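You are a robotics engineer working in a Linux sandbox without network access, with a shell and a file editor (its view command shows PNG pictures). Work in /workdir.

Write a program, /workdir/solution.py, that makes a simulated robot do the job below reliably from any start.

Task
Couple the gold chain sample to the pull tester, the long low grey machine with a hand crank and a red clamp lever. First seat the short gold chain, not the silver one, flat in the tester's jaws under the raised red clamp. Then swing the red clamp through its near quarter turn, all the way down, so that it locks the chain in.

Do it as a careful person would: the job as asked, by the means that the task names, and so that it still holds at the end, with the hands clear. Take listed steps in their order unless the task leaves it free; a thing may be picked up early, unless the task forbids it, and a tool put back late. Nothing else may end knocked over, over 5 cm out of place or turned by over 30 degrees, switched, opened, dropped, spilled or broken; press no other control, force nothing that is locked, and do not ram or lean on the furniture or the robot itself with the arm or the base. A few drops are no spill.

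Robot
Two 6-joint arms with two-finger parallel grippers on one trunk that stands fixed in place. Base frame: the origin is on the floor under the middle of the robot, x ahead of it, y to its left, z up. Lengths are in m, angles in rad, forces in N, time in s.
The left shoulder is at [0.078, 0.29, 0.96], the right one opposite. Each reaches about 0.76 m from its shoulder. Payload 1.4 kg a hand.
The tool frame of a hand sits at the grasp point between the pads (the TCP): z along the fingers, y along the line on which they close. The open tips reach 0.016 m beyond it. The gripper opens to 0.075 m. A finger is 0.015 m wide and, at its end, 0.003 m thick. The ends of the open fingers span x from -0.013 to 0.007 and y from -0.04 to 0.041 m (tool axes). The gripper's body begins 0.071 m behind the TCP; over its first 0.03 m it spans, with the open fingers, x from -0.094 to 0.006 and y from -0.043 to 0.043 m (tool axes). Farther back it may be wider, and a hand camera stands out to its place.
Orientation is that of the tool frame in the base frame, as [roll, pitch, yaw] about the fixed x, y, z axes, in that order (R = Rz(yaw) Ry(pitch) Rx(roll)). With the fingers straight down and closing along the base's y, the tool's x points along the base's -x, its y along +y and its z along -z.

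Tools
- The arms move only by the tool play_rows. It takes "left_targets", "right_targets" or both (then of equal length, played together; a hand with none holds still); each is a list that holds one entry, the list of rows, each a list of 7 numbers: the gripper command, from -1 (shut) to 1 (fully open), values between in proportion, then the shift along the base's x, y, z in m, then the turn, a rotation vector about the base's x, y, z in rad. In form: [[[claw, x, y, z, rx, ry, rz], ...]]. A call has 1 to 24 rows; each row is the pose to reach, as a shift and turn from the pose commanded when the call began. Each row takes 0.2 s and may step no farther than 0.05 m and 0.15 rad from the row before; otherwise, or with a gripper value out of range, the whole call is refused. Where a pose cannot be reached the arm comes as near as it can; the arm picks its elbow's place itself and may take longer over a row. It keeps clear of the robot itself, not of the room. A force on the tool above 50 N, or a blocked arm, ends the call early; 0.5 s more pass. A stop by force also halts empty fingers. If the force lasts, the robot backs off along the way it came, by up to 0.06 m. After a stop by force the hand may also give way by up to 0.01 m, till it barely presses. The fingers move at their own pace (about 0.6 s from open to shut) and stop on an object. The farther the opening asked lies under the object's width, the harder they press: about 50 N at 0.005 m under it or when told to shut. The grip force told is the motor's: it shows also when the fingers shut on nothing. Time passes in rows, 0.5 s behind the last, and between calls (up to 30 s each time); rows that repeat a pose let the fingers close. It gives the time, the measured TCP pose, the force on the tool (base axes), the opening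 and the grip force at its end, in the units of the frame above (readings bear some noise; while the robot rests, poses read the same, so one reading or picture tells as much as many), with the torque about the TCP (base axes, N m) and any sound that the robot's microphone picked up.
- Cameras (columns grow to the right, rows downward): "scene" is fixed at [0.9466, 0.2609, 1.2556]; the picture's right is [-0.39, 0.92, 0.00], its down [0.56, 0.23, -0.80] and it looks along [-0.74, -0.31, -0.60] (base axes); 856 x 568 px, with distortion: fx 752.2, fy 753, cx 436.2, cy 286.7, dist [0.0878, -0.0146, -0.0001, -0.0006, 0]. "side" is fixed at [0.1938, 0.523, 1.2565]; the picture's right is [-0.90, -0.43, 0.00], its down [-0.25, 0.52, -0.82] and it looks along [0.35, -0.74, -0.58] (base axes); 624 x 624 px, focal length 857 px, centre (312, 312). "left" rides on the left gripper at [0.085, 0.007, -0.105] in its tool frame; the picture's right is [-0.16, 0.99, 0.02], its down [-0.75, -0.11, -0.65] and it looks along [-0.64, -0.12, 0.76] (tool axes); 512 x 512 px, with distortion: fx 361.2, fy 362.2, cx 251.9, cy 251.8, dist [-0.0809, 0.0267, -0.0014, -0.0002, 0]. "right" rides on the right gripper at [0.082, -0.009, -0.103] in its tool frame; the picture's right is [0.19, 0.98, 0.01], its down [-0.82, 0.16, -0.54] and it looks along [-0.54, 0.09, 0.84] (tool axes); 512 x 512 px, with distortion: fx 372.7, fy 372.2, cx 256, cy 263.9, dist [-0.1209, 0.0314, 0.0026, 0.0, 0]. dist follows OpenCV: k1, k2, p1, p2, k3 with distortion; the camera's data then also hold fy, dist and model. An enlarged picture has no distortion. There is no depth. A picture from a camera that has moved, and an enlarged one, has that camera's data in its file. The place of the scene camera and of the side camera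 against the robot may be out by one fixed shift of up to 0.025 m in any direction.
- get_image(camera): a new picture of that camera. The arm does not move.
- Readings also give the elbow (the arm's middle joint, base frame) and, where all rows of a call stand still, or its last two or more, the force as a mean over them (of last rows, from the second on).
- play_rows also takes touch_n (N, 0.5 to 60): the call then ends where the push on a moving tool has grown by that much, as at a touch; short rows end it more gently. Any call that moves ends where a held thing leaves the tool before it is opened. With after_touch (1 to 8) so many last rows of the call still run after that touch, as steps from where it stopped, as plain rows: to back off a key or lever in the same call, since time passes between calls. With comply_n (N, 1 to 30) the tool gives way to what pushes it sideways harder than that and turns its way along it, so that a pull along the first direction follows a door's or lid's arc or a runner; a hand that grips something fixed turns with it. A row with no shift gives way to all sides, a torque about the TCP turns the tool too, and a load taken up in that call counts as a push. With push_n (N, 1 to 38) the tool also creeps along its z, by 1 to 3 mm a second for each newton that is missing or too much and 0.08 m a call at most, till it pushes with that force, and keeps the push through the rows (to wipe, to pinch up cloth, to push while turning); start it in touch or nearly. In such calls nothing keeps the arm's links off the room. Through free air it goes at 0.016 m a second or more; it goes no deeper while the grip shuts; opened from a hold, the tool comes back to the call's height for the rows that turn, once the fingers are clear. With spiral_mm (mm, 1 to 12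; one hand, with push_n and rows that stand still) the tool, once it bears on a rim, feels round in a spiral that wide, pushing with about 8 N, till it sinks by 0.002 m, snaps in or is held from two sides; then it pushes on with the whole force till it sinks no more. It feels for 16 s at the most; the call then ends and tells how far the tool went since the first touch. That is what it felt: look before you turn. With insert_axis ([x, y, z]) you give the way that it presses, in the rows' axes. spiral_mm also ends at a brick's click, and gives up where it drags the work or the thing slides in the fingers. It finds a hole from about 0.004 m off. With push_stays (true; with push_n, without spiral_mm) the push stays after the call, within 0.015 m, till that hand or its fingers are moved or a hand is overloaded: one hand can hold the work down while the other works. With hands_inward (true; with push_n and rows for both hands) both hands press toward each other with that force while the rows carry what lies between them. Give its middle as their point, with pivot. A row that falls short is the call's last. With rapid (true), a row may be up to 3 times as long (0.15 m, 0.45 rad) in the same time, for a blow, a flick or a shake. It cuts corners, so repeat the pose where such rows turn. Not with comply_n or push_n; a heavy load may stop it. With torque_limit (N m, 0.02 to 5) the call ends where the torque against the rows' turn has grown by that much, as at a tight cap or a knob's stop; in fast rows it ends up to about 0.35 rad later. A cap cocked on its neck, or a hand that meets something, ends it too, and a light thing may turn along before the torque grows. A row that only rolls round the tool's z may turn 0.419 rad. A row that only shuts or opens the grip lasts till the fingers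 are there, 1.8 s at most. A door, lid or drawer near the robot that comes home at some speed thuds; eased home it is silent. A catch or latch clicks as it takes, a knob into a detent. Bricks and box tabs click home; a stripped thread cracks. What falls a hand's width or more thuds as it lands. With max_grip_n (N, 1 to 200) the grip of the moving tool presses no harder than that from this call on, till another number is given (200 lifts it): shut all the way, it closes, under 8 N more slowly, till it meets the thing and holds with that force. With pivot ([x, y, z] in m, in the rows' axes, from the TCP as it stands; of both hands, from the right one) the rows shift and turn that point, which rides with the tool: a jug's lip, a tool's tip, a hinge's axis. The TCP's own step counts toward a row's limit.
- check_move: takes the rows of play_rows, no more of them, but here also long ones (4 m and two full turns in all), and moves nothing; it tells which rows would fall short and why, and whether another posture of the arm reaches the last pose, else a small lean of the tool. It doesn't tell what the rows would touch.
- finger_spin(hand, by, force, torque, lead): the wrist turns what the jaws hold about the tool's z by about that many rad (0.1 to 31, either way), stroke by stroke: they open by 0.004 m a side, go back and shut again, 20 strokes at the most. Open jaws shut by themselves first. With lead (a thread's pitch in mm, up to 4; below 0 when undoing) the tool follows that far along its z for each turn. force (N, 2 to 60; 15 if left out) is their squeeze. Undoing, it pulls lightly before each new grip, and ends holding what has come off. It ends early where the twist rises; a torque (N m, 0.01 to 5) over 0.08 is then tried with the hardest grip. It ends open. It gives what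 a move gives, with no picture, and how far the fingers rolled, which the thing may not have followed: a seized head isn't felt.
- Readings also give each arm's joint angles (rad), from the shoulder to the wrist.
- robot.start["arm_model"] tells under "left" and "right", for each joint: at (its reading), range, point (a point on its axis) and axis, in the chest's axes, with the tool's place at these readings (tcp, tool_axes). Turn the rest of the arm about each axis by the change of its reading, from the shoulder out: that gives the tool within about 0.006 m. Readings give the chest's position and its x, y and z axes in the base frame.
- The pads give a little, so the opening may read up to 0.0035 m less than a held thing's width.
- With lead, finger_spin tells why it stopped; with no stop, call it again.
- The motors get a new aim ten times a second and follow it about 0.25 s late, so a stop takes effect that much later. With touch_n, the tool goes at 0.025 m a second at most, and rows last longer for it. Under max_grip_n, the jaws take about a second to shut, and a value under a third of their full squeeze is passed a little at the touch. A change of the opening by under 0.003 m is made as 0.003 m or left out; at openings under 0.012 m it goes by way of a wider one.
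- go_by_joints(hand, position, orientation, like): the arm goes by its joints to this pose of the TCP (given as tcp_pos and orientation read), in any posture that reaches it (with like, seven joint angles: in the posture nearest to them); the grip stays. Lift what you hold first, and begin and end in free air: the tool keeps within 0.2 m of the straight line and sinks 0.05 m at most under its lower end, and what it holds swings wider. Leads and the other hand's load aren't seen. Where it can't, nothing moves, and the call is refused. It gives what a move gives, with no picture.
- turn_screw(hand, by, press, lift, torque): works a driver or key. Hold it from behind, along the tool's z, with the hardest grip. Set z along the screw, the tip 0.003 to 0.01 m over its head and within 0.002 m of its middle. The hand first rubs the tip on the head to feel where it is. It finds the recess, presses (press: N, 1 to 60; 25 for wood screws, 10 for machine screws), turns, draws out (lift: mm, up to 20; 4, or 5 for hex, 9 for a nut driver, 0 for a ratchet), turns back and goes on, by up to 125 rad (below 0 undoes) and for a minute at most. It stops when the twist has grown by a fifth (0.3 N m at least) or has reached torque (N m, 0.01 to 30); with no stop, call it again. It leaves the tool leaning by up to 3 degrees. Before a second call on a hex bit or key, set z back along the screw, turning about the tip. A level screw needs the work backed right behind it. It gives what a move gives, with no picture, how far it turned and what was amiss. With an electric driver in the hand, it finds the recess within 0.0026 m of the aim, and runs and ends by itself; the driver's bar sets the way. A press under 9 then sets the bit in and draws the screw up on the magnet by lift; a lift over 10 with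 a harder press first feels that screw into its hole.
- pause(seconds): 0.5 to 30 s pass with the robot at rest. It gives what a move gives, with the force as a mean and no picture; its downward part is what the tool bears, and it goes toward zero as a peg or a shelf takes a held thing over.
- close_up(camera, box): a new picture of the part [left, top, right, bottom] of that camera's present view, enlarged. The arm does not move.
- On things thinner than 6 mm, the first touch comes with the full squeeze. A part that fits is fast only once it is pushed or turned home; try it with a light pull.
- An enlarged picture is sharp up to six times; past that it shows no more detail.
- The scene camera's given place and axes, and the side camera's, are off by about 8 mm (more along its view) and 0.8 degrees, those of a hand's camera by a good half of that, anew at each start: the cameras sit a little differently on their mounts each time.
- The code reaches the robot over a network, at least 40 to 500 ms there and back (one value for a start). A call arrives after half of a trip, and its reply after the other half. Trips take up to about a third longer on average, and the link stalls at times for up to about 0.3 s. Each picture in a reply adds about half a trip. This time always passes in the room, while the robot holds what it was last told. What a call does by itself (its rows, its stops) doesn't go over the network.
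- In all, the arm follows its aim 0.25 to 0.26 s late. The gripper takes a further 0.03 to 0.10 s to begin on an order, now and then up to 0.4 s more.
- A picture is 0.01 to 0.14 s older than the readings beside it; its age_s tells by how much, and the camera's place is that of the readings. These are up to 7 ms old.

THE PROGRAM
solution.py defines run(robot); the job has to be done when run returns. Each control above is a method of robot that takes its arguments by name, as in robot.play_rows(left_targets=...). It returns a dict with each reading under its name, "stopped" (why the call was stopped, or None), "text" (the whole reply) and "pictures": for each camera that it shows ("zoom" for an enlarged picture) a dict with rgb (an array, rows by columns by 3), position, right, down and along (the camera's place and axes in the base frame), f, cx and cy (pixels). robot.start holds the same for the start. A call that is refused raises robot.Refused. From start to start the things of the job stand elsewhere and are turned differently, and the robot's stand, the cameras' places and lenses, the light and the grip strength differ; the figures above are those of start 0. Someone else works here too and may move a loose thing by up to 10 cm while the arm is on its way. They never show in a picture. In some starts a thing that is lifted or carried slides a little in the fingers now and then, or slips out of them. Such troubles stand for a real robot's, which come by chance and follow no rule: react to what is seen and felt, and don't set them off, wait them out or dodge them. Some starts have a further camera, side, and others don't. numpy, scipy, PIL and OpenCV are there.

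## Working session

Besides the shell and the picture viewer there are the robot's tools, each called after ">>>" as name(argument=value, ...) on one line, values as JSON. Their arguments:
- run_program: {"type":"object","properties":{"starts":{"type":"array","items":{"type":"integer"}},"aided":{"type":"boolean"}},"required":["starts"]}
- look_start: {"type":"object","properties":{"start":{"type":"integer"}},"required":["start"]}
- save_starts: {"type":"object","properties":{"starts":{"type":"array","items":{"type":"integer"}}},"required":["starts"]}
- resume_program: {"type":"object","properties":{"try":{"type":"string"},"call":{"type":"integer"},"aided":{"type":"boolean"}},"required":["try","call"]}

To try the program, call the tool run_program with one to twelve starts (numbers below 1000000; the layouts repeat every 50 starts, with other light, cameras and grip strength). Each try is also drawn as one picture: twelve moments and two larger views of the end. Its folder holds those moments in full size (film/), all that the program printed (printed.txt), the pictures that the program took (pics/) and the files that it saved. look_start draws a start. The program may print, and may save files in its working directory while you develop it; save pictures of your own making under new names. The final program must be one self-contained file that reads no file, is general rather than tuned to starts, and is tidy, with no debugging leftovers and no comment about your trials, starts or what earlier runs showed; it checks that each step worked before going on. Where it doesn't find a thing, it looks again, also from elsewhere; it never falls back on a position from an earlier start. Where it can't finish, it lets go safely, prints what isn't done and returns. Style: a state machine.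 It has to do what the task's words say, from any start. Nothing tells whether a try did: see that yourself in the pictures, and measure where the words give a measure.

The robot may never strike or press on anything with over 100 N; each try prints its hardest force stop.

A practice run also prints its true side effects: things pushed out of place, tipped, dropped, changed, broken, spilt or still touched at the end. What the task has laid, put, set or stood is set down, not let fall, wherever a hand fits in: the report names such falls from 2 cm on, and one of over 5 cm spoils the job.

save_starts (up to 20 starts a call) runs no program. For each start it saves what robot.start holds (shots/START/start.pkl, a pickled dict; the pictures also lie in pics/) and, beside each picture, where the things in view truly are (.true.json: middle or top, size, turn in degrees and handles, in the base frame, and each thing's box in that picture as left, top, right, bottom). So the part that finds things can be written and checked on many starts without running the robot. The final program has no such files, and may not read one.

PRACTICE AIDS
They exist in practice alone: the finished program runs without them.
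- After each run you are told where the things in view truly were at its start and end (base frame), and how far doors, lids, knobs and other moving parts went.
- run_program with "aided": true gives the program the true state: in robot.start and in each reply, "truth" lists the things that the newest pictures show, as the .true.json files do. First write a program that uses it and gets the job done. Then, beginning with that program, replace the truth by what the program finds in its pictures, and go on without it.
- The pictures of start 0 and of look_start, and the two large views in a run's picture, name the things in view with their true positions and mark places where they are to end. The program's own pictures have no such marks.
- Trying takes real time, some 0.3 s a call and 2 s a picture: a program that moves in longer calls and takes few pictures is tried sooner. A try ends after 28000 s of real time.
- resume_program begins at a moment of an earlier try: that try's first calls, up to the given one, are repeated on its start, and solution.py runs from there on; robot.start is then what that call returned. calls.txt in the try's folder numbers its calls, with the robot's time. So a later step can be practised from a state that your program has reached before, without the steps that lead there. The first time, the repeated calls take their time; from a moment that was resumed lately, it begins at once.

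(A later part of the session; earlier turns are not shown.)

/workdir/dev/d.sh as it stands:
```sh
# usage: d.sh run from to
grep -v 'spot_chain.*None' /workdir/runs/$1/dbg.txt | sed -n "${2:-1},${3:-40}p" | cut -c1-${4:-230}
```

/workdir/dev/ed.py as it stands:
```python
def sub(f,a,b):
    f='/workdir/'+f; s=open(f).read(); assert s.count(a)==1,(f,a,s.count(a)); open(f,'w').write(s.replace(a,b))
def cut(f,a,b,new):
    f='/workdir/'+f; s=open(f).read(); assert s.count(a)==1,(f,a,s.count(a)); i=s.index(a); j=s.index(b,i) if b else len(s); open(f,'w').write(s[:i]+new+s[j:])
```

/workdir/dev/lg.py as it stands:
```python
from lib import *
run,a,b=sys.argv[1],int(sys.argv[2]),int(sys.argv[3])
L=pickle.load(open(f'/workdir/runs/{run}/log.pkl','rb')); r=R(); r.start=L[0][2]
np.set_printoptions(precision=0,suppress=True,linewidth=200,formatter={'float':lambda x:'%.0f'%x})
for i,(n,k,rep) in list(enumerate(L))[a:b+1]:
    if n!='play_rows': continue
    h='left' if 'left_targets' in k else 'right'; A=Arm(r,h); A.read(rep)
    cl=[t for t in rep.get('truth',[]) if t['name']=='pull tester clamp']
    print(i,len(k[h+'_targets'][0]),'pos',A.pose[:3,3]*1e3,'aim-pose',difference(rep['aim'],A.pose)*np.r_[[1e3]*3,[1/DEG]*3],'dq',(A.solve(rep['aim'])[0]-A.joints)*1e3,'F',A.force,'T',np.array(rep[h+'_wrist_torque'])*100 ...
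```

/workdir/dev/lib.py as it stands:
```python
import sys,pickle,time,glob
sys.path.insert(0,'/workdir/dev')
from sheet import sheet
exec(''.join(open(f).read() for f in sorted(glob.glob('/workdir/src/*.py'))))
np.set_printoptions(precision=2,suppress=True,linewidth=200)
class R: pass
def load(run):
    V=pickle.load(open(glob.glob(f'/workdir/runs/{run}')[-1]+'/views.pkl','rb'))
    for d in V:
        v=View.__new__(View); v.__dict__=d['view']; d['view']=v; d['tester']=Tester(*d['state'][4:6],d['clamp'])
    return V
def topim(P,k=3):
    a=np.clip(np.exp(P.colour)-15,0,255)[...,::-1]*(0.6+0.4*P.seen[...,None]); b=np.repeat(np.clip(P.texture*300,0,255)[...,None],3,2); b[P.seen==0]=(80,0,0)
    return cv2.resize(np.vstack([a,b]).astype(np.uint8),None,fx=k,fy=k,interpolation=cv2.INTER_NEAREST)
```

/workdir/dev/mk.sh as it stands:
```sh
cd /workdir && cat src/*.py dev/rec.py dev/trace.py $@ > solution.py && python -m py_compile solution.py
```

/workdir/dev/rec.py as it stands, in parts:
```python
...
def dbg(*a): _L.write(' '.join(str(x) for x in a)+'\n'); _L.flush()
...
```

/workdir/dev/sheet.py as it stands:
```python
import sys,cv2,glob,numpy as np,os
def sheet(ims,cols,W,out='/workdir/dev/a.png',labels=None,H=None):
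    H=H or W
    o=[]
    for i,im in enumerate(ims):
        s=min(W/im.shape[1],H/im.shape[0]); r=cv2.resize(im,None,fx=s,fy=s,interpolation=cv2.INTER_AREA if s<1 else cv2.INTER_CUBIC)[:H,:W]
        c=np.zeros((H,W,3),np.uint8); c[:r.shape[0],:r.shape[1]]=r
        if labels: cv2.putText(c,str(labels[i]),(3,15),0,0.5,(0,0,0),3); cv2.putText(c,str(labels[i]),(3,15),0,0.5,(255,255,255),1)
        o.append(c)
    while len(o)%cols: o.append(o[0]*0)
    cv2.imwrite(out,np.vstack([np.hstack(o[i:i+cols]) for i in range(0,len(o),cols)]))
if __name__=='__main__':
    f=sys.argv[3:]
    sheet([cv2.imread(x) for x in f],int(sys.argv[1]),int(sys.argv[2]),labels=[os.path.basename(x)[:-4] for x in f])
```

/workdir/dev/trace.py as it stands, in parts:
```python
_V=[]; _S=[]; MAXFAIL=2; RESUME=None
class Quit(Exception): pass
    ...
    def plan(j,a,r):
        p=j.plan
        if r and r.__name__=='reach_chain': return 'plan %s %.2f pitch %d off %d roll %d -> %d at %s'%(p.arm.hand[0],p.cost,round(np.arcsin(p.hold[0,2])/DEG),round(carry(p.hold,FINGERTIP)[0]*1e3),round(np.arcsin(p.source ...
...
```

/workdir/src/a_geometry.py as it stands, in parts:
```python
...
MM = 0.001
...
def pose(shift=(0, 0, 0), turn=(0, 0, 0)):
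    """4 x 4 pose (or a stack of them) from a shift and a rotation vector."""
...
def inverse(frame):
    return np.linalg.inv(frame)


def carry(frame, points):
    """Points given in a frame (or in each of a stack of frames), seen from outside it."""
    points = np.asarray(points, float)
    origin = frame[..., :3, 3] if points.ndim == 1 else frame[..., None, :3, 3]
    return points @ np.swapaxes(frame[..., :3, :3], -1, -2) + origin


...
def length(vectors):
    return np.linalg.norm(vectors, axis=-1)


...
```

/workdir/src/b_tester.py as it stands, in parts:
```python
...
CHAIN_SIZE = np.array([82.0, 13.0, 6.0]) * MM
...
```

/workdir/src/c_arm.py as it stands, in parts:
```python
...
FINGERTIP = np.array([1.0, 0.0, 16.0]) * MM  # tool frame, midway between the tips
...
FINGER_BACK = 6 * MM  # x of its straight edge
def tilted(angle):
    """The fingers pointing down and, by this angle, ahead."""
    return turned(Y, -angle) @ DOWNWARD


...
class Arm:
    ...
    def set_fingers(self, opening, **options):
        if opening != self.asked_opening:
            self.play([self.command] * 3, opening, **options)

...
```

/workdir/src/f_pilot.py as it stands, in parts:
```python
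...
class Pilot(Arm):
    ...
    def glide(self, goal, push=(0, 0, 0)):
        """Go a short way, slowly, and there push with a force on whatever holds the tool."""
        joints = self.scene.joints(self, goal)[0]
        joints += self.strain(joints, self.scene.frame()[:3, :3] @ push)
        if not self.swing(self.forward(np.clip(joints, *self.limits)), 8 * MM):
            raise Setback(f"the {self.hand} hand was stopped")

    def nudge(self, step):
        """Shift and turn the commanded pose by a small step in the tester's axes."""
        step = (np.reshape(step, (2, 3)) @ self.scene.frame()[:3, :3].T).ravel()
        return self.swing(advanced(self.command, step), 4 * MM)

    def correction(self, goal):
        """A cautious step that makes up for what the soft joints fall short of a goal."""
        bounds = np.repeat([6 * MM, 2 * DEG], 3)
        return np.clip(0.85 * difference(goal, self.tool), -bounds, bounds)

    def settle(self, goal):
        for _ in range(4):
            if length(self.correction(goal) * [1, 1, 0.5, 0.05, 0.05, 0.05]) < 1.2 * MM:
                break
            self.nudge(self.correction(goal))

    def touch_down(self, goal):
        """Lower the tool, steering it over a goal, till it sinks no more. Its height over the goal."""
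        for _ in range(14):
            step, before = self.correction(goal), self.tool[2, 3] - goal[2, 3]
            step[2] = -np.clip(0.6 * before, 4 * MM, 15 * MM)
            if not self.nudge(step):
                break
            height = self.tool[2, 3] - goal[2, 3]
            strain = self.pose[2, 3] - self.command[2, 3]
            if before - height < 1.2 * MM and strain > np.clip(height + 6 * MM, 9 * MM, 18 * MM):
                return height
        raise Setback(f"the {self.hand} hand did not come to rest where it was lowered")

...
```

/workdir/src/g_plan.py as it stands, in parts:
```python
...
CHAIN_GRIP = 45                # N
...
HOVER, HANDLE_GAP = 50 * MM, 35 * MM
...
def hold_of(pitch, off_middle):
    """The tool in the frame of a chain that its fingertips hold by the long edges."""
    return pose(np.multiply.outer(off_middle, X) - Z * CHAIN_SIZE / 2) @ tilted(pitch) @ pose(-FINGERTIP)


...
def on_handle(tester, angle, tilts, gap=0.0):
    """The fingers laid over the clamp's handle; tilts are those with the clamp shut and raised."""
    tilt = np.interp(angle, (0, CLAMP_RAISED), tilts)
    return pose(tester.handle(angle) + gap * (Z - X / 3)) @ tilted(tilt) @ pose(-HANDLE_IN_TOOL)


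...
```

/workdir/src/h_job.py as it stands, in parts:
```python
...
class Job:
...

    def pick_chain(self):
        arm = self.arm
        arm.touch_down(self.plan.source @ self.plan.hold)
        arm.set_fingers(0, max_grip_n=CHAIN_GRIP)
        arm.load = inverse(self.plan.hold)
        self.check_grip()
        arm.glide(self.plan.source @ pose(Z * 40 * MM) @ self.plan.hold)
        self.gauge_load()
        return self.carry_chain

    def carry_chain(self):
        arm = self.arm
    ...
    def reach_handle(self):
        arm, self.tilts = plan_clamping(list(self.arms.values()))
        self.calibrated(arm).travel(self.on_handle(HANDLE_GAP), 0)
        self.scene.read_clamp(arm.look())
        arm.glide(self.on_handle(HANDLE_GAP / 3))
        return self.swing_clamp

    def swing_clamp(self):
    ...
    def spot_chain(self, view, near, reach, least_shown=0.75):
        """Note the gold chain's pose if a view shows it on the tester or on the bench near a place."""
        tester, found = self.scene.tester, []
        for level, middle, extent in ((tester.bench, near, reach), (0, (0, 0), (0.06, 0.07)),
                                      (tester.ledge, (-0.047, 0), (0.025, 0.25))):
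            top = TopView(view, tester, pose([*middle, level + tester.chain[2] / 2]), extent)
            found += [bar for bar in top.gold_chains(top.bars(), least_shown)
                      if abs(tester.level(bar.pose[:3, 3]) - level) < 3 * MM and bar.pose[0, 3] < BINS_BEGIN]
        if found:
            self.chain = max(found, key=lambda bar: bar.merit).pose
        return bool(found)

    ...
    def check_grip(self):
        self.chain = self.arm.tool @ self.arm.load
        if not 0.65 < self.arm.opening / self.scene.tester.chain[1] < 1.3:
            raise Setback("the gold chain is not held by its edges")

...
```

```bash
cd /workdir && R=$(ls runs | tail -1); cat runs/$R/dbg.txt | cut -c1-170
```

```text
find_tester t57 c1 l tip[-70.6  32.9 114.4] op74.4 chain(2.9 -0.7 2.7 90) TRUE (3.1 -0.6 2.9 90) h6
TRY 15 0 -10 4 cost [[0.4]] roll 25.0
   touch_down [ 1.8 -0.8 -2.  -0.3 -0.2  0.1] F[-1.5  0.3  2.6] strain 13.1
    [-13.8   5.2   0.4   0.9   1.5   0.1] [ 7.8 -4.6  1.1] [615.  19. 699.]
    [-9.1  1.5  0.5  0.1  1.1  0.3] [1.6 0.6 1.3] [610.  23. 699.]
    [-4.1 -1.2  0.3 -0.1  0.5  0.1] [ 8.3 -4.9  0.5] [605.  26. 699.]
    [-1.7 -0.4  0.  -0.   0.1 -0.1] [ 7.4 -3.   0.3] [604.  26. 699.]
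    [ 0.8 -0.7  0.  -0.  -0.2 -0.1] [ 6.4 -4.2  0.7] [601.  26. 699.]
   spot_chain v0 lock1 (-18.1 4.8 2.7 90)
check_chain t74 c15 l tip[-30.    7.6  52.1] op0.0 chain(-18.1 4.8 2.7 90) TRUE (-17.6 5.5 2.9 90) h6
TRY 30 0 8 -4 cost [[0.3]] roll 10.0
   touch_down [ 3.3 -2.  -0.4 -0.9 -0.8 -0.1] F[ 8.9 -4.6 -0.1] strain 9.6
    [23.2 -5.9 -0.2 -0.3 -0.6  0.1] [-8.9  4.1  2. ] [596.  22. 699.]
    [14.8 -1.3 -2.3 -0.1 -0.1  0.1] [ 9.2 -3.5 -0.8] [602.  19. 699.]
    [ 9.4  0.  -3.  -0.1  0.3  0.1] [-12.3   5.7   3.3] [606.  18. 699.]
    [ 1.2  2.6 -6.3  0.1  0.3 -0.2] [-7.2  3.3  3.8] [608.  16. 699.]
    [ 0.4  2.  -6.9  0.4  0.1 -0. ] [-5.6  3.2  4.3] [608.  16. 699.]
    [-0.4  2.  -7.1  0.6  0.3  0.1] [ 7.2 -3.7  1.6] [609.  16. 699.]
    [ 0.4  1.8 -6.4  0.5  0.2  0.1] [ 4.2 -2.8  2.2] [609.  16. 699.]
    [ 1.8 -1.2 -6.9 -0.3 -0.4  0.1] [-2.8  1.4  2.7] [606.  20. 699.]
    [ 1.3 -1.  -6.4 -0.3 -0.5 -0.1] [-1.   0.   2.9] [605.  20. 699.]
    [ 0.6 -0.8 -5.6 -0.3 -0.4 -0.1] [-0.3  0.1  2.4] [606.  20. 699.]
   spot_chain v1 lock0 (-1.0 -8.9 2.7 90)
check_chain t95 c33 l tip[-1.9 -3.1 61.5] op0.0 chain(-1.0 -8.9 2.7 90) TRUE (-7.7 2.0 2.9 90) h6
TRY 15 28 0 0 cost [[inf]] roll -55.0
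TRY 15 -28 0 0 cost [[0.3]] roll 19.999999999999996
   touch_down [-0.1  0.1 -6.9 -0.1 -0.  -0. ] F[-8.2  3.9  4.9] strain 11.7
    [ 0.7  8.4  0.   0.1  0.2 -0.1] [ 2.8 -4.   4. ] [599.  22. 699.]
    [ 0.6  7.8 -0.3  0.8  0.4  0.3] [ 4.5 -5.3  3.8] [599.  22. 699.]
    [ 0.1  5.4 -0.4  0.8  0.1  0.6] [-2.9 -2.1  3.1] [599.  22. 699.]
    [-0.3  3.8 -0.3  0.7 -0.   0.7] [-0.2 -3.3  1.5] [599.  22. 699.]
    [-0.2  3.4 -0.3  0.6 -0.   0.6] [-4.6 -0.7  2.3] [599.  22. 699.]
    [-1.1  0.6 -0.4  0.   0.2  0.1] [ 5.7 -4.9  1.7] [599.  22. 699.]
    [-0.7  0.2 -0.3  0.1  0.3 -0. ] [-2.8 -0.1  2.1] [599.  22. 699.]
   spot_chain v2 lock1 None
check_chain t114 c50 l tip[-19.1  30.7  45.5] op0.0 chain(-1.0 -8.9 2.7 90) TRUE (-14.8 1.4 2.9 95) h6
TRY 30 0 0 0 cost [[0.5]] roll 14.999999999999998
   touch_down [-0.4  0.  -5.9  0.1  0.2 -0.1] F[-3.   2.3  2.6] strain 11.8
    [-0.1  7.2 -0.1  0.4 -0.1  0. ] [ 3.9 -2.9  3. ] [594.  21. 699.]
    [-0.1  6.4 -0.1  1.   0.6  0.1] [ 6.6 -4.2  2.1] [594.  21. 699.]
    [ 0.2  5.5 -0.1  0.9  0.8  0.8] [-9.9  2.5  2.5] [594.  21. 699.]
    [ 0.2 -2.6  0.4 -0.4 -0.1  0.1] [-6.4  0.6  3.3] [594.  21. 699.]
    [-0.5 -2.3 -0.3 -0.2 -0.4  0.1] [ 6.3 -3.8 -0.2] [594.  21. 699.]
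    [-0.3 -2.2  0.1 -0.  -0.3 -0.5] [ 5.3 -1.6  1.7] [594.  21. 699.]
    [ 0.4 -1.7  0.2  0.  -0.1 -0.4] [-2.   1.9  3.7] [594.  21. 699.]
    [ 0.5 -1.9  0.3 -0.  -0.2 -0.2] [-14.2   5.3   5.7] [594.  21. 699.]
    [ 1.  -0.9  0.1 -0.3 -0.  -0. ] [-6.4  4.1  4.2] [594.  21. 699.]
    [ 1.  -0.6  0.1 -0.5 -0.2 -0. ] [-8.6  4.2  4.1] [594.  21. 699.]
    [ 0.3 -1.5  0.2 -0.3 -0.1  0. ] [-7.1  3.2  4.1] [594.  21. 699.]
    [ 0.9 -0.6  0.3 -0.3 -0.2 -0.1] [-11.7   4.5   4.7] [594.  21. 699.]
   spot_chain v3 lock1 (-15.2 0.0 2.7 95)
check_chain t137 c72 l tip[-15.2   3.5  48.6] op0.0 chain(-15.2 0.0 2.7 95) TRUE (-14.8 1.4 2.9 95) h6
SWING
heard []
```

```bash
cd /workdir/dev && python - <<'E'
from ed import *
f='src/g_plan.py'
sub(f,'''    return pose(np.multiply.outer(off_middle, X) - Z * CHAIN_SIZE / 2) @ tilted(pitch) @ pose(-FINGERTIP)
''','''    height = (FINGER_BACK - FINGERTIP[0]) * np.abs(np.sin(pitch)) - CHAIN_SIZE[2] / 2
    return pose(np.outer(off_middle, X) + np.outer(height, Z)) @ tilted(pitch) @ pose(-FINGERTIP)
''')
f='src/h_job.py'
cut(f,'    def pick_chain','        self.check_grip()','''    def pick_chain(self):
        """Touch down round the chain, again with the fingers nearly shut, and then grip and lift it."""
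        arm, tester, grip = self.arm, self.scene.tester, self.plan.source @ self.plan.hold
        left, right = (tester.level(carry(self.chain, side * 14 * MM * Y)) for side in (1, -1))
        grip = pose(self.chain[:3, 1] * np.sign(right - left) * 2 * MM) @ grip  # away from a ledge
        arm.touch_down(grip)
        arm.set_fingers(tester.chain[1] + 5 * MM, max_grip_n=CHAIN_GRIP)
        height = arm.touch_down(grip)
        arm.set_fingers(0)
        arm.load = inverse(pose(Z * np.clip(height, 0, 4 * MM) * arm.view.locked) @ self.plan.hold)
''')
sub(f,'''        arm.glide(self.on_handle(HANDLE_GAP / 3))
''','''        arm.glide(self.on_handle(HANDLE_GAP / 3))
        arm.settle(self.on_handle(HANDLE_GAP / 3))
''')
sub(f,'''        tester, found = self.scene.tester, []
        for level, middle, extent in ((tester.bench, near, reach), (0, (0, 0), (0.06, 0.07)),
                                      (tester.ledge, (-0.047, 0), (0.025, 0.25))):
''','''        tester, found = self.scene.tester, []
        areas = [(tester.bench, near, reach)]
        if view.locked:
            areas += [(0, (0, 0), (0.06, 0.07)), (tester.ledge, (-0.047, 0), (0.025, 0.25))]
        for level, middle, extent in areas:
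''')
cut('src/f_pilot.py','    def settle','    def touch_down','''    def settle(self, goal):
        for _ in range(3):
            if length(self.correction(goal)[:3]) > 3 * MM:
                self.nudge(self.correction(goal))

''')
sub('dev/trace.py','MAXFAIL=2','MAXFAIL=3')
E
cat > s.sh <<'E'
# compact summary of a batch
for d in /workdir/runs/$1_*; do echo "== ${d##*/}"; grep -E "^XX|!!|judge_chain|^check_chain|SWING|Error" $d/dbg.txt | sed -E 's/tip\[[^]]*\] //; s/\([-0-9]+,[-0-9]+\)//g; s/judge_chain //' | cut -c1-${2:-200} | head -${3:-14}; done
E
sh mk.sh
```

```text
(no output)
```

>>> run_program(starts=[21,24,18,1,2,3,4,5], aided=true)

```text
start 21: the program ran to its end; ended at 99 s after 65 calls; force stops 0; side effects: none; picture: runs/016_start21/film.png
truly, at the start (base frame, m): chain test length middle [0.501, 0.126, 0.64], turned 95.0 degrees; pull tester jaws top [0.572, -0.01, 0.681], turned -88.0 degrees; pull tester clamp middle [0.602, -0.009, 0.75], turned to 80.0 degrees (shut 0.0, open 80.0); pull tester power switch middle [0.581, 0.074, 0.727], turned to -0.0 degrees (shut 0.0, open 24.0); pull tester crank middle [0.583, -0.217, 0.689], turned to 0.0 degrees (shut 0.0, open 360.0); chain test length middle [0.421, 0.453, 0.64], turned -88.0 degrees
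truly, at the end (base frame, m): chain test length middle [0.503, 0.125, 0.64], turned 92.0 degrees; pull tester jaws top [0.572, -0.01, 0.681], turned -88.0 degrees; pull tester clamp middle [0.602, -0.009, 0.75], turned to 80.0 degrees (shut 0.0, open 80.0); pull tester power switch middle [0.581, 0.074, 0.727], turned to -0.0 degrees (shut 0.0, open 24.0); velvet cloth middle [0.802, 0.192, 0.638], its own corners [[0.702, 0.304, 0.641], [0.717, 0.074, 0.638], [0.894, 0.083, 0.638], [0.878, 0.313, 0.638]], 100% lying open; chain test length middle [0.421, 0.453, 0.64], turned -88.0 degrees; pull tester crank middle [0.583, -0.217, 0.689], turned to 0.0 degrees (shut 0.0, open 360.0); bead hank middle [0.853, 0.0, 0.674], turned -15.0 degrees; open parts bin middle [0.86, -0.002, 0.671], turned -104.0 degrees; bead hank middle [0.871, -0.005, 0.652], turned -13.0 degrees
truly, parts that move: pull tester clamp turns from 0 (shut) to 80 (open) degrees: 80 at the start, 80 to 80 on the way, 80 at the end; pull tester power switch turns from 0 (shut) to 24 (open) degrees: -0 at the start, -0 to -0 on the way, -0 at the end; pull tester crank turns from 0 (shut) to 360 (open) degrees: 0 at the start, 0 to 0 on the way, 0 at the end
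Setback in pick_chain: the gold chain is not held by its edges.
Setback in pick_chain: the gold chain is not held by its edges.
Setback in pick_chain: the gold chain is not held by its edges.

start 24: the program ran to its end; ended at 174 s after 122 calls; force stops 0; side effects: none; picture: runs/016_start24/film.png
truly, at the start (base frame, m): chain test length middle [0.563, 0.147, 0.785], turned -148.0 degrees; pull tester jaws top [0.726, -0.106, 0.837], turned -96.0 degrees; pull tester clamp middle [0.759, -0.11, 0.915], turned to 80.0 degrees (shut 0.0, open 80.0); pull tester crank middle [0.704, -0.335, 0.85], turned to 0.0 degrees (shut 0.0, open 360.0); chain test length middle [0.645, 0.477, 0.785], turned -96.0 degrees; green pass tub middle [0.599, -0.613, 0.81], turned -126.0 degrees
truly, at the end (base frame, m): chain test length middle [0.733, -0.108, 0.84], turned -93.0 degrees; pull tester jaws top [0.726, -0.106, 0.837], turned -96.0 degrees; pull tester clamp middle [0.705, -0.104, 0.859], turned to 0.0 degrees (shut 0.0, open 80.0)
truly, parts that move: pull tester clamp turns from 0 (shut) to 80 (open) degrees: 80 at the start, 0 to 80 on the way, 0 at the end; pull tester crank turns from 0 (shut) to 360 (open) degrees: 0 at the start, 0 to 0 on the way, 0 at the end; pull tester power switch turns from 0 (shut) to 24 (open) degrees: -0 at the start, -0 to -0 on the way, -0 at the end
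Setback in swing_clamp: the right hand was stopped.
Done: the gold chain lies in the jaws and the red clamp is down on it.

start 18: the program ran to its end; ended at 170 s after 99 calls; force stops 0; side effects: none; picture: runs/016_start18/film.png
truly, at the start (base frame, m): chain test length middle [0.461, 0.196, 0.786], turned 97.0 degrees; pull tester jaws top [0.688, -0.137, 0.832], turned -88.0 degrees; pull tester clamp middle [0.72, -0.136, 0.907], turned to 80.0 degrees (shut 0.0, open 80.0); chain test length middle [0.541, 0.417, 0.786], turned -88.0 degrees; green pass tub middle [0.59, -0.55, 0.807], turned -84.0 degrees; nickel tester power switch middle [0.625, 0.572, 0.88], turned to -0.0 degrees (shut 0.0, open 24.0); pull tester power switch middle [0.699, -0.049, 0.885], turned to -0.0 degrees (shut 0.0, open 24.0); nickel tester test button middle [0.628, 0.624, 0.884], slid to -0.0 (shut 0.0, open 0.004); magnifying glass middle [0.791, 0.332, 0.792], turned -67.0 degrees
truly, at the end (base frame, m): chain test length middle [0.69, -0.137, 0.835], turned -87.0 degrees; pull tester jaws top [0.688, -0.137, 0.832], turned -88.0 degrees; pull tester clamp middle [0.668, -0.138, 0.852], turned to 0.2 degrees (shut 0.0, open 80.0); chain test length middle [0.541, 0.417, 0.786], turned -88.0 degrees; nickel tester power switch middle [0.625, 0.572, 0.88], turned to -0.0 degrees (shut 0.0, open 24.0)
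truly, parts that move: pull tester clamp turns from 0 (shut) to 80 (open) degrees: 80 at the start, 0.1 to 80 on the way, 0.2 at the end; nickel tester power switch turns from 0 (shut) to 24 (open) degrees: -0 at the start, -0 to -0 on the way, -0 at the end; pull tester power switch turns from 0 (shut) to 24 (open) degrees: -0 at the start, -0 to -0 on the way, -0 at the end; nickel tester test button slides from 0 (shut) to 4 (open) mm: -0 at the start, -0 to -0 on the way, -0 at the end; pull tester crank turns from 0 (shut) to 360 (open) degrees: 0 at the start, 0 to 0 on the way, 0 at the end
Done: the gold chain lies in the jaws and the red clamp is down on it.

start 1: the program ran to its end; ended at 100 s after 63 calls; force stops 0; side effects: none; picture: runs/016_start1/film.png
truly, at the start (base frame, m): chain test length middle [0.41, 0.115, 0.811], turned 154.0 degrees; pull tester jaws top [0.586, -0.045, 0.86], turned -90.0 degrees; pull tester clamp middle [0.617, -0.045, 0.935], turned to 80.0 degrees (shut 0.0, open 80.0); chain test length middle [0.461, 0.265, 0.811], turned -90.0 degrees; pull tester crank middle [0.59, -0.266, 0.872], turned to 0.0 degrees (shut 0.0, open 360.0); magnifying glass middle [0.602, 0.441, 0.817], turned -43.0 degrees; green pass tub middle [0.54, -0.542, 0.837], turned -46.0 degrees; pull tester power switch middle [0.598, 0.043, 0.915], turned to -0.0 degrees (shut 0.0, open 24.0); nickel tester power switch middle [0.532, 0.713, 0.904], turned to -0.0 degrees (shut 0.0, open 24.0); velvet cloth middle [0.801, 0.173, 0.808], its own corners [[0.699, 0.294, 0.811], [0.707, 0.05, 0.808], [0.895, 0.054, 0.809], [0.886, 0.298, 0.808]], 100% lying open; bead hank middle [0.828, -0.411, 0.857], turned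 -14.0 degrees; bead hank middle [0.837, -0.238, 0.857], turned 3.0 degrees
truly, at the end (base frame, m): chain test length middle [0.589, -0.045, 0.863], turned 88.0 degrees; pull tester jaws top [0.586, -0.045, 0.86], turned -90.0 degrees; pull tester clamp middle [0.566, -0.046, 0.881], turned to 0.3 degrees (shut 0.0, open 80.0); chain test length middle [0.461, 0.265, 0.811], turned -90.0 degrees; pull tester crank middle [0.59, -0.266, 0.872], turned to 0.0 degrees (shut 0.0, open 360.0); green pass tub middle [0.54, -0.542, 0.837], turned -46.0 degrees
truly, parts that move: pull tester clamp turns from 0 (shut) to 80 (open) degrees: 80 at the start, 0.2 to 80 on the way, 0.3 at the end; pull tester crank turns from 0 (shut) to 360 (open) degrees: 0 at the start, 0 to 0 on the way, 0 at the end; pull tester power switch turns from 0 (shut) to 24 (open) degrees: -0 at the start, -0 to -0 on the way, -0 at the end; nickel tester power switch turns from 0 (shut) to 24 (open) degrees: -0 at the start, -0 to -0 on the way, -0 at the end
Done: the gold chain lies in the jaws and the red clamp is down on it.

start 2: the program ran to its end; ended at 164 s after 83 calls; force stops 0; side effects: none; picture: runs/016_start2/film.png
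truly, at the start (base frame, m): chain test length middle [0.458, 0.207, 0.748], turned 68.0 degrees; pull tester jaws top [0.573, -0.036, 0.794], turned -87.0 degrees; pull tester clamp middle [0.605, -0.034, 0.868], turned to 80.0 degrees (shut 0.0, open 80.0); pull tester power switch middle [0.581, 0.052, 0.846], turned to -0.0 degrees (shut 0.0, open 24.0); pull tester crank middle [0.589, -0.254, 0.805], turned to 0.0 degrees (shut 0.0, open 360.0)
truly, at the end (base frame, m): chain test length middle [0.596, -0.029, 0.797], turned -89.0 degrees; pull tester jaws top [0.573, -0.036, 0.794], turned -87.0 degrees; pull tester clamp middle [0.605, -0.034, 0.868], turned to 80.0 degrees (shut 0.0, open 80.0); pull tester power switch middle [0.581, 0.052, 0.846], turned to -0.0 degrees (shut 0.0, open 24.0); pull tester crank middle [0.589, -0.254, 0.805], turned to 0.0 degrees (shut 0.0, open 360.0)
truly, parts that move: pull tester clamp turns from 0 (shut) to 80 (open) degrees: 80 at the start, 80 to 80 on the way, 80 at the end; pull tester power switch turns from 0 (shut) to 24 (open) degrees: -0 at the start, -0 to -0 on the way, -0 at the end; pull tester crank turns from 0 (shut) to 360 (open) degrees: 0 at the start, 0 to 0 on the way, 0 at the end
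Setback in pick_chain: the gold chain is not held by its edges.
Setback in judge_chain: the gold chain lies where the fingers cannot take it.
Setback in judge_chain: the gold chain lies where the fingers cannot take it.

start 3: the program ran to its end; ended at 109 s after 73 calls; force stops 0; side effects: none; picture: runs/016_start3/film.png
truly, at the start (base frame, m): chain test length middle [0.453, -0.141, 0.656], turned 148.0 degrees; pull tester jaws top [0.581, 0.0, 0.698], turned -87.0 degrees; pull tester clamp middle [0.61, 0.002, 0.766], turned to 80.0 degrees (shut 0.0, open 80.0); pull tester crank middle [0.594, -0.203, 0.707], turned to 0.0 degrees (shut 0.0, open 360.0); pull tester power switch middle [0.589, 0.082, 0.745], turned to -0.0 degrees (shut 0.0, open 24.0); chain test length middle [0.455, 0.255, 0.656], turned -87.0 degrees; green pass tub middle [0.53, -0.404, 0.676], turned -81.0 degrees
truly, at the end (base frame, m): chain test length middle [0.58, 0.0, 0.7], turned 92.0 degrees; pull tester jaws top [0.581, 0.0, 0.698], turned -87.0 degrees; pull tester clamp middle [0.563, -0.001, 0.716], turned to 0.1 degrees (shut 0.0, open 80.0)
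truly, parts that move: pull tester clamp turns from 0 (shut) to 80 (open) degrees: 80 at the start, 0.1 to 80 on the way, 0.1 at the end; pull tester crank turns from 0 (shut) to 360 (open) degrees: 0 at the start, 0 to 0 on the way, 0 at the end; pull tester power switch turns from 0 (shut) to 24 (open) degrees: -0 at the start, -0 to -0 on the way, -0 at the end
Done: the gold chain lies in the jaws and the red clamp is down on it.

start 4: the program ran to its end; ended at 174 s after 94 calls; force stops 0; side effects: none; picture: runs/016_start4/film.png
truly, at the start (base frame, m): chain test length middle [0.479, 0.273, 0.723], turned 87.0 degrees; pull tester jaws top [0.552, -0.118, 0.766], turned -92.0 degrees; pull tester clamp middle [0.583, -0.119, 0.84], turned to 80.0 degrees (shut 0.0, open 80.0); pull tester power switch middle [0.567, -0.031, 0.815], turned to -0.0 degrees (shut 0.0, open 24.0); pull tester crank middle [0.548, -0.339, 0.775], turned to 0.0 degrees (shut 0.0, open 360.0)
truly, at the end (base frame, m): chain test length middle [0.574, -0.12, 0.769], turned -96.0 degrees; pull tester jaws top [0.552, -0.118, 0.766], turned -92.0 degrees; pull tester clamp middle [0.583, -0.119, 0.84], turned to 80.0 degrees (shut 0.0, open 80.0); pull tester power switch middle [0.567, -0.031, 0.815], turned to -0.0 degrees (shut 0.0, open 24.0); pull tester crank middle [0.548, -0.339, 0.775], turned to 0.0 degrees (shut 0.0, open 360.0)
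truly, parts that move: pull tester clamp turns from 0 (shut) to 80 (open) degrees: 80 at the start, 80 to 80 on the way, 80 at the end; pull tester power switch turns from 0 (shut) to 24 (open) degrees: -0 at the start, -0 to -0 on the way, -0 at the end; pull tester crank turns from 0 (shut) to 360 (open) degrees: 0 at the start, 0 to 0 on the way, 0 at the end; nickel tester power switch turns from 0 (shut) to 24 (open) degrees: -0 at the start, -0 to -0 on the way, -0 at the end
Setback in pick_chain: the gold chain is not held by its edges.
Setback in reach_chain: the right hand has no free way.
Setback in judge_chain: the gold chain lies where the fingers cannot take it.

start 5: the program ran to its end; ended at 114 s after 68 calls; force stops 0; side effects: none; picture: runs/016_start5/film.png
truly, at the start (base frame, m): chain test length middle [0.521, -0.044, 0.73], turned 42.0 degrees; pull tester jaws top [0.613, -0.088, 0.777], turned -91.0 degrees; pull tester clamp middle [0.643, -0.089, 0.849], turned to 80.0 degrees (shut 0.0, open 80.0); chain test length middle [0.495, 0.186, 0.73], turned -91.0 degrees; pull tester power switch middle [0.627, -0.006, 0.831], turned to -0.0 degrees (shut 0.0, open 24.0); pull tester crank middle [0.611, -0.295, 0.79], turned to 0.0 degrees (shut 0.0, open 360.0)
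truly, at the end (base frame, m): chain test length middle [0.521, -0.044, 0.73], turned 42.0 degrees; pull tester jaws top [0.613, -0.088, 0.777], turned -91.0 degrees; pull tester clamp middle [0.643, -0.089, 0.849], turned to 80.0 degrees (shut 0.0, open 80.0); pull tester power switch middle [0.627, -0.006, 0.831], turned to -0.0 degrees (shut 0.0, open 24.0); chain test length middle [0.495, 0.186, 0.73], turned -91.0 degrees; pull tester crank middle [0.611, -0.295, 0.79], turned to 0.0 degrees (shut 0.0, open 360.0); velvet cloth middle [0.836, 0.093, 0.728], its own corners [[0.744, 0.209, 0.73], [0.745, -0.02, 0.728], [0.921, -0.021, 0.729], [0.92, 0.208, 0.728]], 100% lying open; bead hank middle [0.868, -0.134, 0.772], turned 10.0 degrees; open parts bin middle [0.878, -0.133, 0.765], turned -80.0 degrees; bead hank middle [0.889, -0.131, 0.745], turned 12.0 degrees; bead hank middle [0.86, -0.264, 0.772], turned 1.0 degrees; open parts bin middle [0.87, -0.264, 0.765], turned -93.0 degrees; bead hank middle [0.881, -0.265, 0.745], turned 0.0 degrees; magnifying glass middle [0.674, 0.379, 0.737], turned -76.0 degrees
truly, parts that move: pull tester clamp turns from 0 (shut) to 80 (open) degrees: 80 at the start, 80 to 80 on the way, 80 at the end; pull tester power switch turns from 0 (shut) to 24 (open) degrees: -0 at the start, -0 to -0 on the way, -0 at the end; pull tester crank turns from 0 (shut) to 360 (open) degrees: 0 at the start, 0 to 0 on the way, 0 at the end
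Setback in pick_chain: the gold chain is not held by its edges.
Setback in pick_chain: the gold chain is not held by its edges.
Setback in pick_chain: the gold chain is not held by its edges.
```

```bash
cd /workdir && sh dev/s.sh 016
```

```text
== 016_start1
   plan l 0.85 pitch 20 off 0 roll 0 -> 30 at (0.0 0.0 6.1 90)
check_chain t54 c35 l op21.3 chain(3.1 -1.6 3.2 88) TRUE (3.5 0.2 3.3 88) h6
SWING 3N:77/80 4N:77/80 5N:75/79 6N:73/77 7N:69/73 8N:65/69 8N:59/63 8N:23/23 3N:15/14 3N:12/9 4N:6/0*
== 016_start18
   plan l 0.87 pitch 25 off 0 roll 0 -> 0 at (-168.8 97.8 -46.4 140)
check_chain t74 c44 l op21.5 chain(-167.1 94.4 -46.3 141) TRUE (-166.1 94.3 -46.4 140) h6
   plan r 0.75 pitch -5 off 0 roll 0 -> 30 at (0.0 0.0 5.9 90)
   plan r 0.70 pitch 0 off 0 roll 0 -> 30 at (0.0 0.0 5.9 90)
check_chain t130 c76 r op21.5 chain(0.7 0.8 3.0 92) TRUE (2.0 0.1 2.6 91) h6
SWING 3N:77/80 4N:77/80 5N:77/80 6N:76/80 8N:76/80 9N:75/79 10N:72/77 11N:69/74 12N:64/70 12N:60/66 13N:54/60 13N:2/0*
== 016_start2
   plan l 0.61 pitch 25 off 0 roll 0 -> 20 at (0.0 0.0 5.1 90)
check_chain t82 c45 l op21.4 chain(1.0 4.1 3.0 90) TRUE (2.0 4.8 3.0 90) h6
   plan r 1.82 pitch 15 off 0 roll -20 -> -20 at (0.0 0.0 5.1 90)
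XX pick_chain Setback('the gold chain is not held by its edges') t125 c64 r op0.0 chain(6.3 7.9 5.2 90) TRUE (23.1 5.7 3.0 88) h6
SWING
== 016_start21
   plan l 1.26 pitch 20 off 0 roll 10 -> 20 at (0.0 0.0 4.8 90)
XX pick_chain Setback('the gold chain is not held by its edges') t33 c21 l op0.0 chain(-68.4 136.3 -39.1 94) TRUE (-61.9 139.1 -40.7 90) h5
   plan l 1.39 pitch 10 off 0 roll 15 -> 20 at (0.0 0.0 4.8 90)
XX pick_chain Setback('the gold chain is not held by its edges') t63 c42 l op0.0 chain(-68.5 138.0 -38.8 90) TRUE (-61.9 138.1 -40.7 90) h5
   plan l 1.38 pitch 10 off 0 roll 15 -> 20 at (0.0 0.0 4.8 90)
XX pick_chain Setback('the gold chain is not held by its edges') t94 c63 l op0.0 chain(-68.2 138.3 -39.4 90) TRUE (-61.9 138.1 -40.7 90) h5
SWING
== 016_start24
   plan l 1.65 pitch 40 off 0 roll 0 -> 0 at (-165.9 32.1 -51.2 0)
check_chain t66 c50 l op20.9 chain(-154.3 30.1 -51.2 0) TRUE (-156.2 29.8 -51.8 0) h7
   plan r 1.29 pitch 25 off 0 roll 0 -> -45 at (0.0 0.0 7.1 90)
check_chain t110 c82 r op20.9 chain(-2.5 0.2 10.0 90) TRUE (7.0 -0.9 3.2 93) h6
  !! play_rows 114 stopped in row 2 (right hand): the arm was blocked (hand on something outside); the commanded pose is now the measured one
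XX swing_clamp Setback('the right hand was stopped') t161 c115 r op0.0 chain(8.7 -0.5 3.4 94) TRUE (7.0 -0.9 3.2 93) h7
SWING 3N:80/80 4N:80/80 5N:79/80 7N:79/80 8N:78/79 9N:76/77 10N:73/76 11N:71/73 12N:67/70 13N:63/67 13N:57/61 13N:48/53
== 016_start3
   plan r 0.57 pitch 10 off 0 roll 0 -> -25 at (0.0 0.0 5.2 90)
   plan r 0.50 pitch 0 off 0 roll 0 -> 20 at (0.0 0.0 4.8 90)
check_chain t72 c50 r op21.3 chain(-1.9 -0.4 2.7 90) TRUE (-1.4 -0.1 2.4 89) h5
SWING 3N:76/80 4N:75/80 5N:75/80 6N:74/80 8N:73/79 9N:72/79 10N:70/77 11N:67/74 12N:63/70 12N:10/7 3N:7/0*
== 016_start4
   plan l 0.79 pitch 25 off 0 roll 0 -> 25 at (0.0 0.0 5.3 90)
   plan l 0.79 pitch 25 off 0 roll 0 -> 25 at (0.0 0.0 5.3 90)
check_chain t99 c58 l op21.2 chain(8.2 -2.1 2.8 90) TRUE (8.2 -0.3 2.8 90) h6
   plan r 2.90 pitch 20 off 14 roll -20 -> -15 at (0.0 0.0 4.4 90)
XX pick_chain Setback('the gold chain is not held by its edges') t137 c75 r op0.0 chain(17.1 4.7 7.2 88) TRUE (22.2 -0.8 2.8 86) h6
   plan r 2.40 pitch 10 off 14 roll -5 -> -20 at (0.0 0.0 4.9 90)
XX reach_chain Setback('the right hand has no free way') t157 c87 r op74.8 chain(22.5 -0.5 2.8 87) TRUE (22.2 -0.8 2.8 86) h6
SWING
== 016_start5
   plan r 0.71 pitch 15 off 0 roll 0 -> -20 at (0.0 0.0 5.1 90)
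XX pick_chain Setback('the gold chain is not held by its edges') t47 c26 r op0.0 chain(-88.3 37.8 -40.1 42) TRUE (-92.7 42.4 -47.3 43) h6
   plan r 0.73 pitch 15 off 0 roll 0 -> -20 at (0.0 0.0 5.1 90)
XX pick_chain Setback('the gold chain is not held by its edges') t78 c46 r op0.0 chain(-86.4 39.2 -39.8 41) TRUE (-92.7 42.4 -47.3 43) h6
   plan r 0.72 pitch 15 off 0 roll 0 -> -20 at (0.0 0.0 5.1 90)
XX pick_chain Setback('the gold chain is not held by its edges') t108 c66 r op0.0 chain(-87.0 38.5 -40.0 41) TRUE (-92.7 42.4 -47.3 43) h6
SWING
```

```bash
cd /workdir/dev && sh d.sh 016_start5 4 14 170; python lg.py 016_start5 17 26; sh d.sh 016_start21 10 13 170;  python lg.py 016_start21 13 21; sh d.sh 016_start2 1 40 170 | grep -E "touch|gauge|lay"; sh d.sh 016_start4 1 40 170 | grep -E "touch|gauge|lay"; python - <<'E'
from lib import *
V=load('016_start5'); W=load('016_start21'); U=load('015_start0')
sheet([v['view'].rgb[...,::-1] for v in (V[2],V[3],W[3],U[1])],4,384)
E
```

```text
   spot_chain v0 lock1 (-92.2 41.8 -46.5 43)
   spot_chain v1 lock1 (-91.9 42.0 -46.7 43)
find_chain t20 c10 l tip[-125.9   39.7   39.6] op75.1 chain(-91.9 42.0 -46.7 43) TRUE (-92.7 42.4 -47.3 43) h6
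   judge_chain plan r 0.71 pitch 15 off 0 roll 0 -> -20 at (0.0 0.0 5.1 90)
   spot_chain v2 lock1 (-92.7 42.6 -46.8 42)
   spot_chain v3 lock1 (-92.7 42.6 -46.8 43)
reach_chain t37 c20 r tip[-88.1  41.6 -20. ] op32.0 chain(-92.7 42.6 -46.8 43) TRUE (-92.7 42.4 -47.3 43) h6
   touch_down [-0.7 -0.4 10.5  0.1 -0.   0. ] F[-5.5 -4.5  5.1] strain 20.1
   touch_down [ 1.2 -1.8 10.3 -0.3 -0.1 -0.4] F[-7.3 -5.5  7.6] strain 26.0
XX pick_chain Setback('the gold chain is not held by its edges') t47 c26 r tip[-88.3  37.9 -37.8] op0.0 chain(-88.3 37.8 -40.1 42) TRUE (-92.7 42.4 -47.3 43) h6
recover t53 c29 r tip[-98.   28.1   4.3] op21.1 chain(-88.3 37.8 -40.1 42) TRUE (-92.7 42.4 -47.3 43) h6
18 4 pos [523 -43 774] aim-pose [-4 1 -8 -0 1 1] dq [3 12 10 -11 -7 -4] F [-5 -4 2] T [-9 2 0] op32 80.0 
20 4 pos [519 -42 759] aim-pose [-4 1 -9 -0 1 0] dq [4 19 -2 1 -4 -4] F [5 3 2] T [-9 4 2] op32 80.0 
21 3 pos [518 -42 756] aim-pose [-4 1 -14 -0 1 0] dq [4 34 -7 -7 -4 -2] F [-0 -1 5] T [19 -32 -4] op32 80.0 
22 2 pos [518 -42 756] aim-pose [-3 1 -20 -0 1 0] dq [4 46 -10 -18 -3 -2] F [-6 -4 5] T [32 -46 -4] op32 80.0 
23 3 pos [520 -44 755] aim-pose [-6 3 -20 -0 1 1] dq [7 46 -10 -13 -10 -7] F [-6 -5 7] T [44 -71 -11] op18 80.0 
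24 2 pos [520 -44 755] aim-pose [-7 4 -26 0 1 1] dq [9 55 -5 -29 -16 -9] F [-7 -6 8] T [47 -84 -9] op18 80.0 
25 3 pos [522 -47 756] aim-pose [-10 7 -26 0 2 2] dq [14 48 12 -39 -23 -12] F [-6 -6 8] T [36 -62 -16] op0 80.0 
26 4 pos [524 -48 758] aim-pose [-1 1 -2 0 0 0] dq [3 5 -1 -2 -1 1] F [5 3 1] T [0 -26 -4] op0 80.0 
reach_chain t24 c14 l tip[-71.4 139.  -18.4] op32.0 chain(-66.6 138.6 -41.3 93) TRUE (-65.9 138.2 -40.7 93) h5
   touch_down [ 2.3 -1.8  4.1 -0.2 -0.4 -0. ] F[-3.6  1.8  6. ] strain 12.4
   touch_down [ 6.5 -2.2  5.  -0.4 -1.2  0. ] F[-3.2  1.1  6.5] strain 17.5
XX pick_chain Setback('the gold chain is not held by its edges') t33 c21 l tip[-68.8 136.3 -36.4] op0.0 chain(-68.4 136.3 -39.1 94) TRUE (-61.9 139.1 -40.7 90) h5
14 4 pos [497 122 668] aim-pose [2 0 -4 -0 -0 -0] dq [-3 11 0 -20 -5 -4] F [-3 1 2] T [-1 7 3] op32 80.0 
15 2 pos [501 122 665] aim-pose [-1 1 -5 0 0 0] dq [-2 12 3 -14 -0 -0] F [-3 0 3] T [6 1 5] op32 80.0 
16 2 pos [500 121 664] aim-pose [-3 3 -9 0 0 0] dq [-1 19 2 -15 1 -1] F [-3 1 4] T [6 8 -1] op32 80.0 
17 2 pos [500 121 664] aim-pose [-5 4 -12 1 1 0] dq [-3 28 4 -16 3 -2] F [-4 2 6] T [5 5 1] op32 80.0 
18 3 pos [505 121 665] aim-pose [-10 4 -14 1 2 0] dq [-1 27 7 -4 2 1] F [-4 2 6] T [10 -8 1] op19 80.0 
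19 2 pos [504 121 665] aim-pose [-15 6 -17 1 3 0] dq [2 32 13 4 0 2] F [-3 1 6] T [3 6 -2] op19 80.0 
20 3 pos [498 121 664] aim-pose [-8 6 -17 1 1 0] dq [-2 37 10 -22 10 -5] F [-2 1 8] T [10 14 5] op0 80.0 
21 3 pos [498 120 666] aim-pose [-0 1 -2 0 0 0] dq [-1 3 -0 -2 1 -1] F [2 -2 -0] T [2 2 -2] op0 80.0 
   touch_down [-0.6  0.6 -0.5  0.2  0.3 -0.2] F[-3.2  0.5  4.9] strain 12.1
   touch_down [-1.9  1.2 -0.9  0.4  0.7 -0. ] F[-3.9  1.9  8.4] strain 15.7
   gauge_load v4 lock0 slid -0.7 (-105.5 252.2 -13.4 64) TRUE (-105.4 251.2 -13.0 64) h7
   gauge_load v5 lock1 slid -0.7 (-20.3 -0.5 53.4 90) TRUE (-20.2 1.1 53.0 91) h11
   touch_down [ 0.9 -1.3  1.  -0.3 -0.1 -0.2] F[ 0.  -0.1  2.1] strain 10.3
   gauge_load v6 lock1 slid 1.0 (-0.5 -3.5 6.0 90) TRUE (-0.2 1.0 6.0 90) h10
   touch_down [ 1.8 -1.3  0.8 -0.4 -0.5  0. ] F[-0.2  1.3  5.1] strain 14.1
   gauge_load v7 lock1 slid 0.3 (-0.2 0.7 6.1 90) TRUE (-1.0 5.0 6.0 91) h11
lay_chain t82 c44 l tip[-16.2   0.8  55.6] op21.4 chain(-0.2 0.7 6.1 90) TRUE (2.0 4.8 3.0 90) h6
   touch_down [ 1.5  1.4  3.8  0.2 -0.4  0.3] F[4.1 3.4 5.1] strain 11.4
   touch_down [ 2.   1.5  1.4  0.5 -0.5  0.2] F[3.2 2.8 4.6] strain 13.0
   touch_down [-1.7  1.  -1.8  0.3  0.6 -0.3] F[-2.5 -0.9  6.3] strain 12.2
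   touch_down [-2.5  0.6 -2.   0.3  0.7 -0.4] F[-4.1 -0.3  6.9] strain 15.8
   gauge_load v8 lock0 slid -0.3 (-63.4 431.7 -11.0 90) TRUE (-64.5 432.7 -10.2 90) h6
   gauge_load v9 lock1 slid 0.1 (-27.1 -4.1 55.0 91) TRUE (-25.7 -2.3 55.8 91) h12
   touch_down [-0.1 -0.2  0.8  0.  -0.1 -0.2] F[-7.1  6.9  2.6] strain 10.1
   gauge_load v10 lock1 slid 12.8 (-2.3 -13.8 7.1 90) TRUE (-1.8 0.4 6.8 90) h12
   touch_down [ 2.7 -8.4 10.4 -1.  -1.1 -0.6] F[ 3.9 -8.6  2.7] strain 20.4
   gauge_load v11 lock1 slid -1.6 (-1.5 6.7 16.3 89) TRUE (-1.0 6.4 15.8 90) h13
   touch_down [ 3.6 -3.2  2.8 -0.7 -1.1 -0.1] F[ 5.8 -5.1  1.5] strain 12.5
   gauge_load v12 lock1 slid 0.5 (3.5 -2.7 7.4 90) TRUE (4.2 -0.4 6.8 91) h12
lay_chain t99 c57 l tip[-17.2  -2.2  54.1] op21.2 chain(3.5 -2.7 7.4 90) TRUE (8.2 -0.3 2.8 90) h6
   touch_down [-2.2 -0.8  2.4 -0.3  0.7 -0.1] F[-10.1  -3.9   6.7] strain 9.8
   touch_down [ 4.8  3.2  1.1  0.4 -1.1 -0.1] F[-1.8 -1.   4.8] strain 13.0
```

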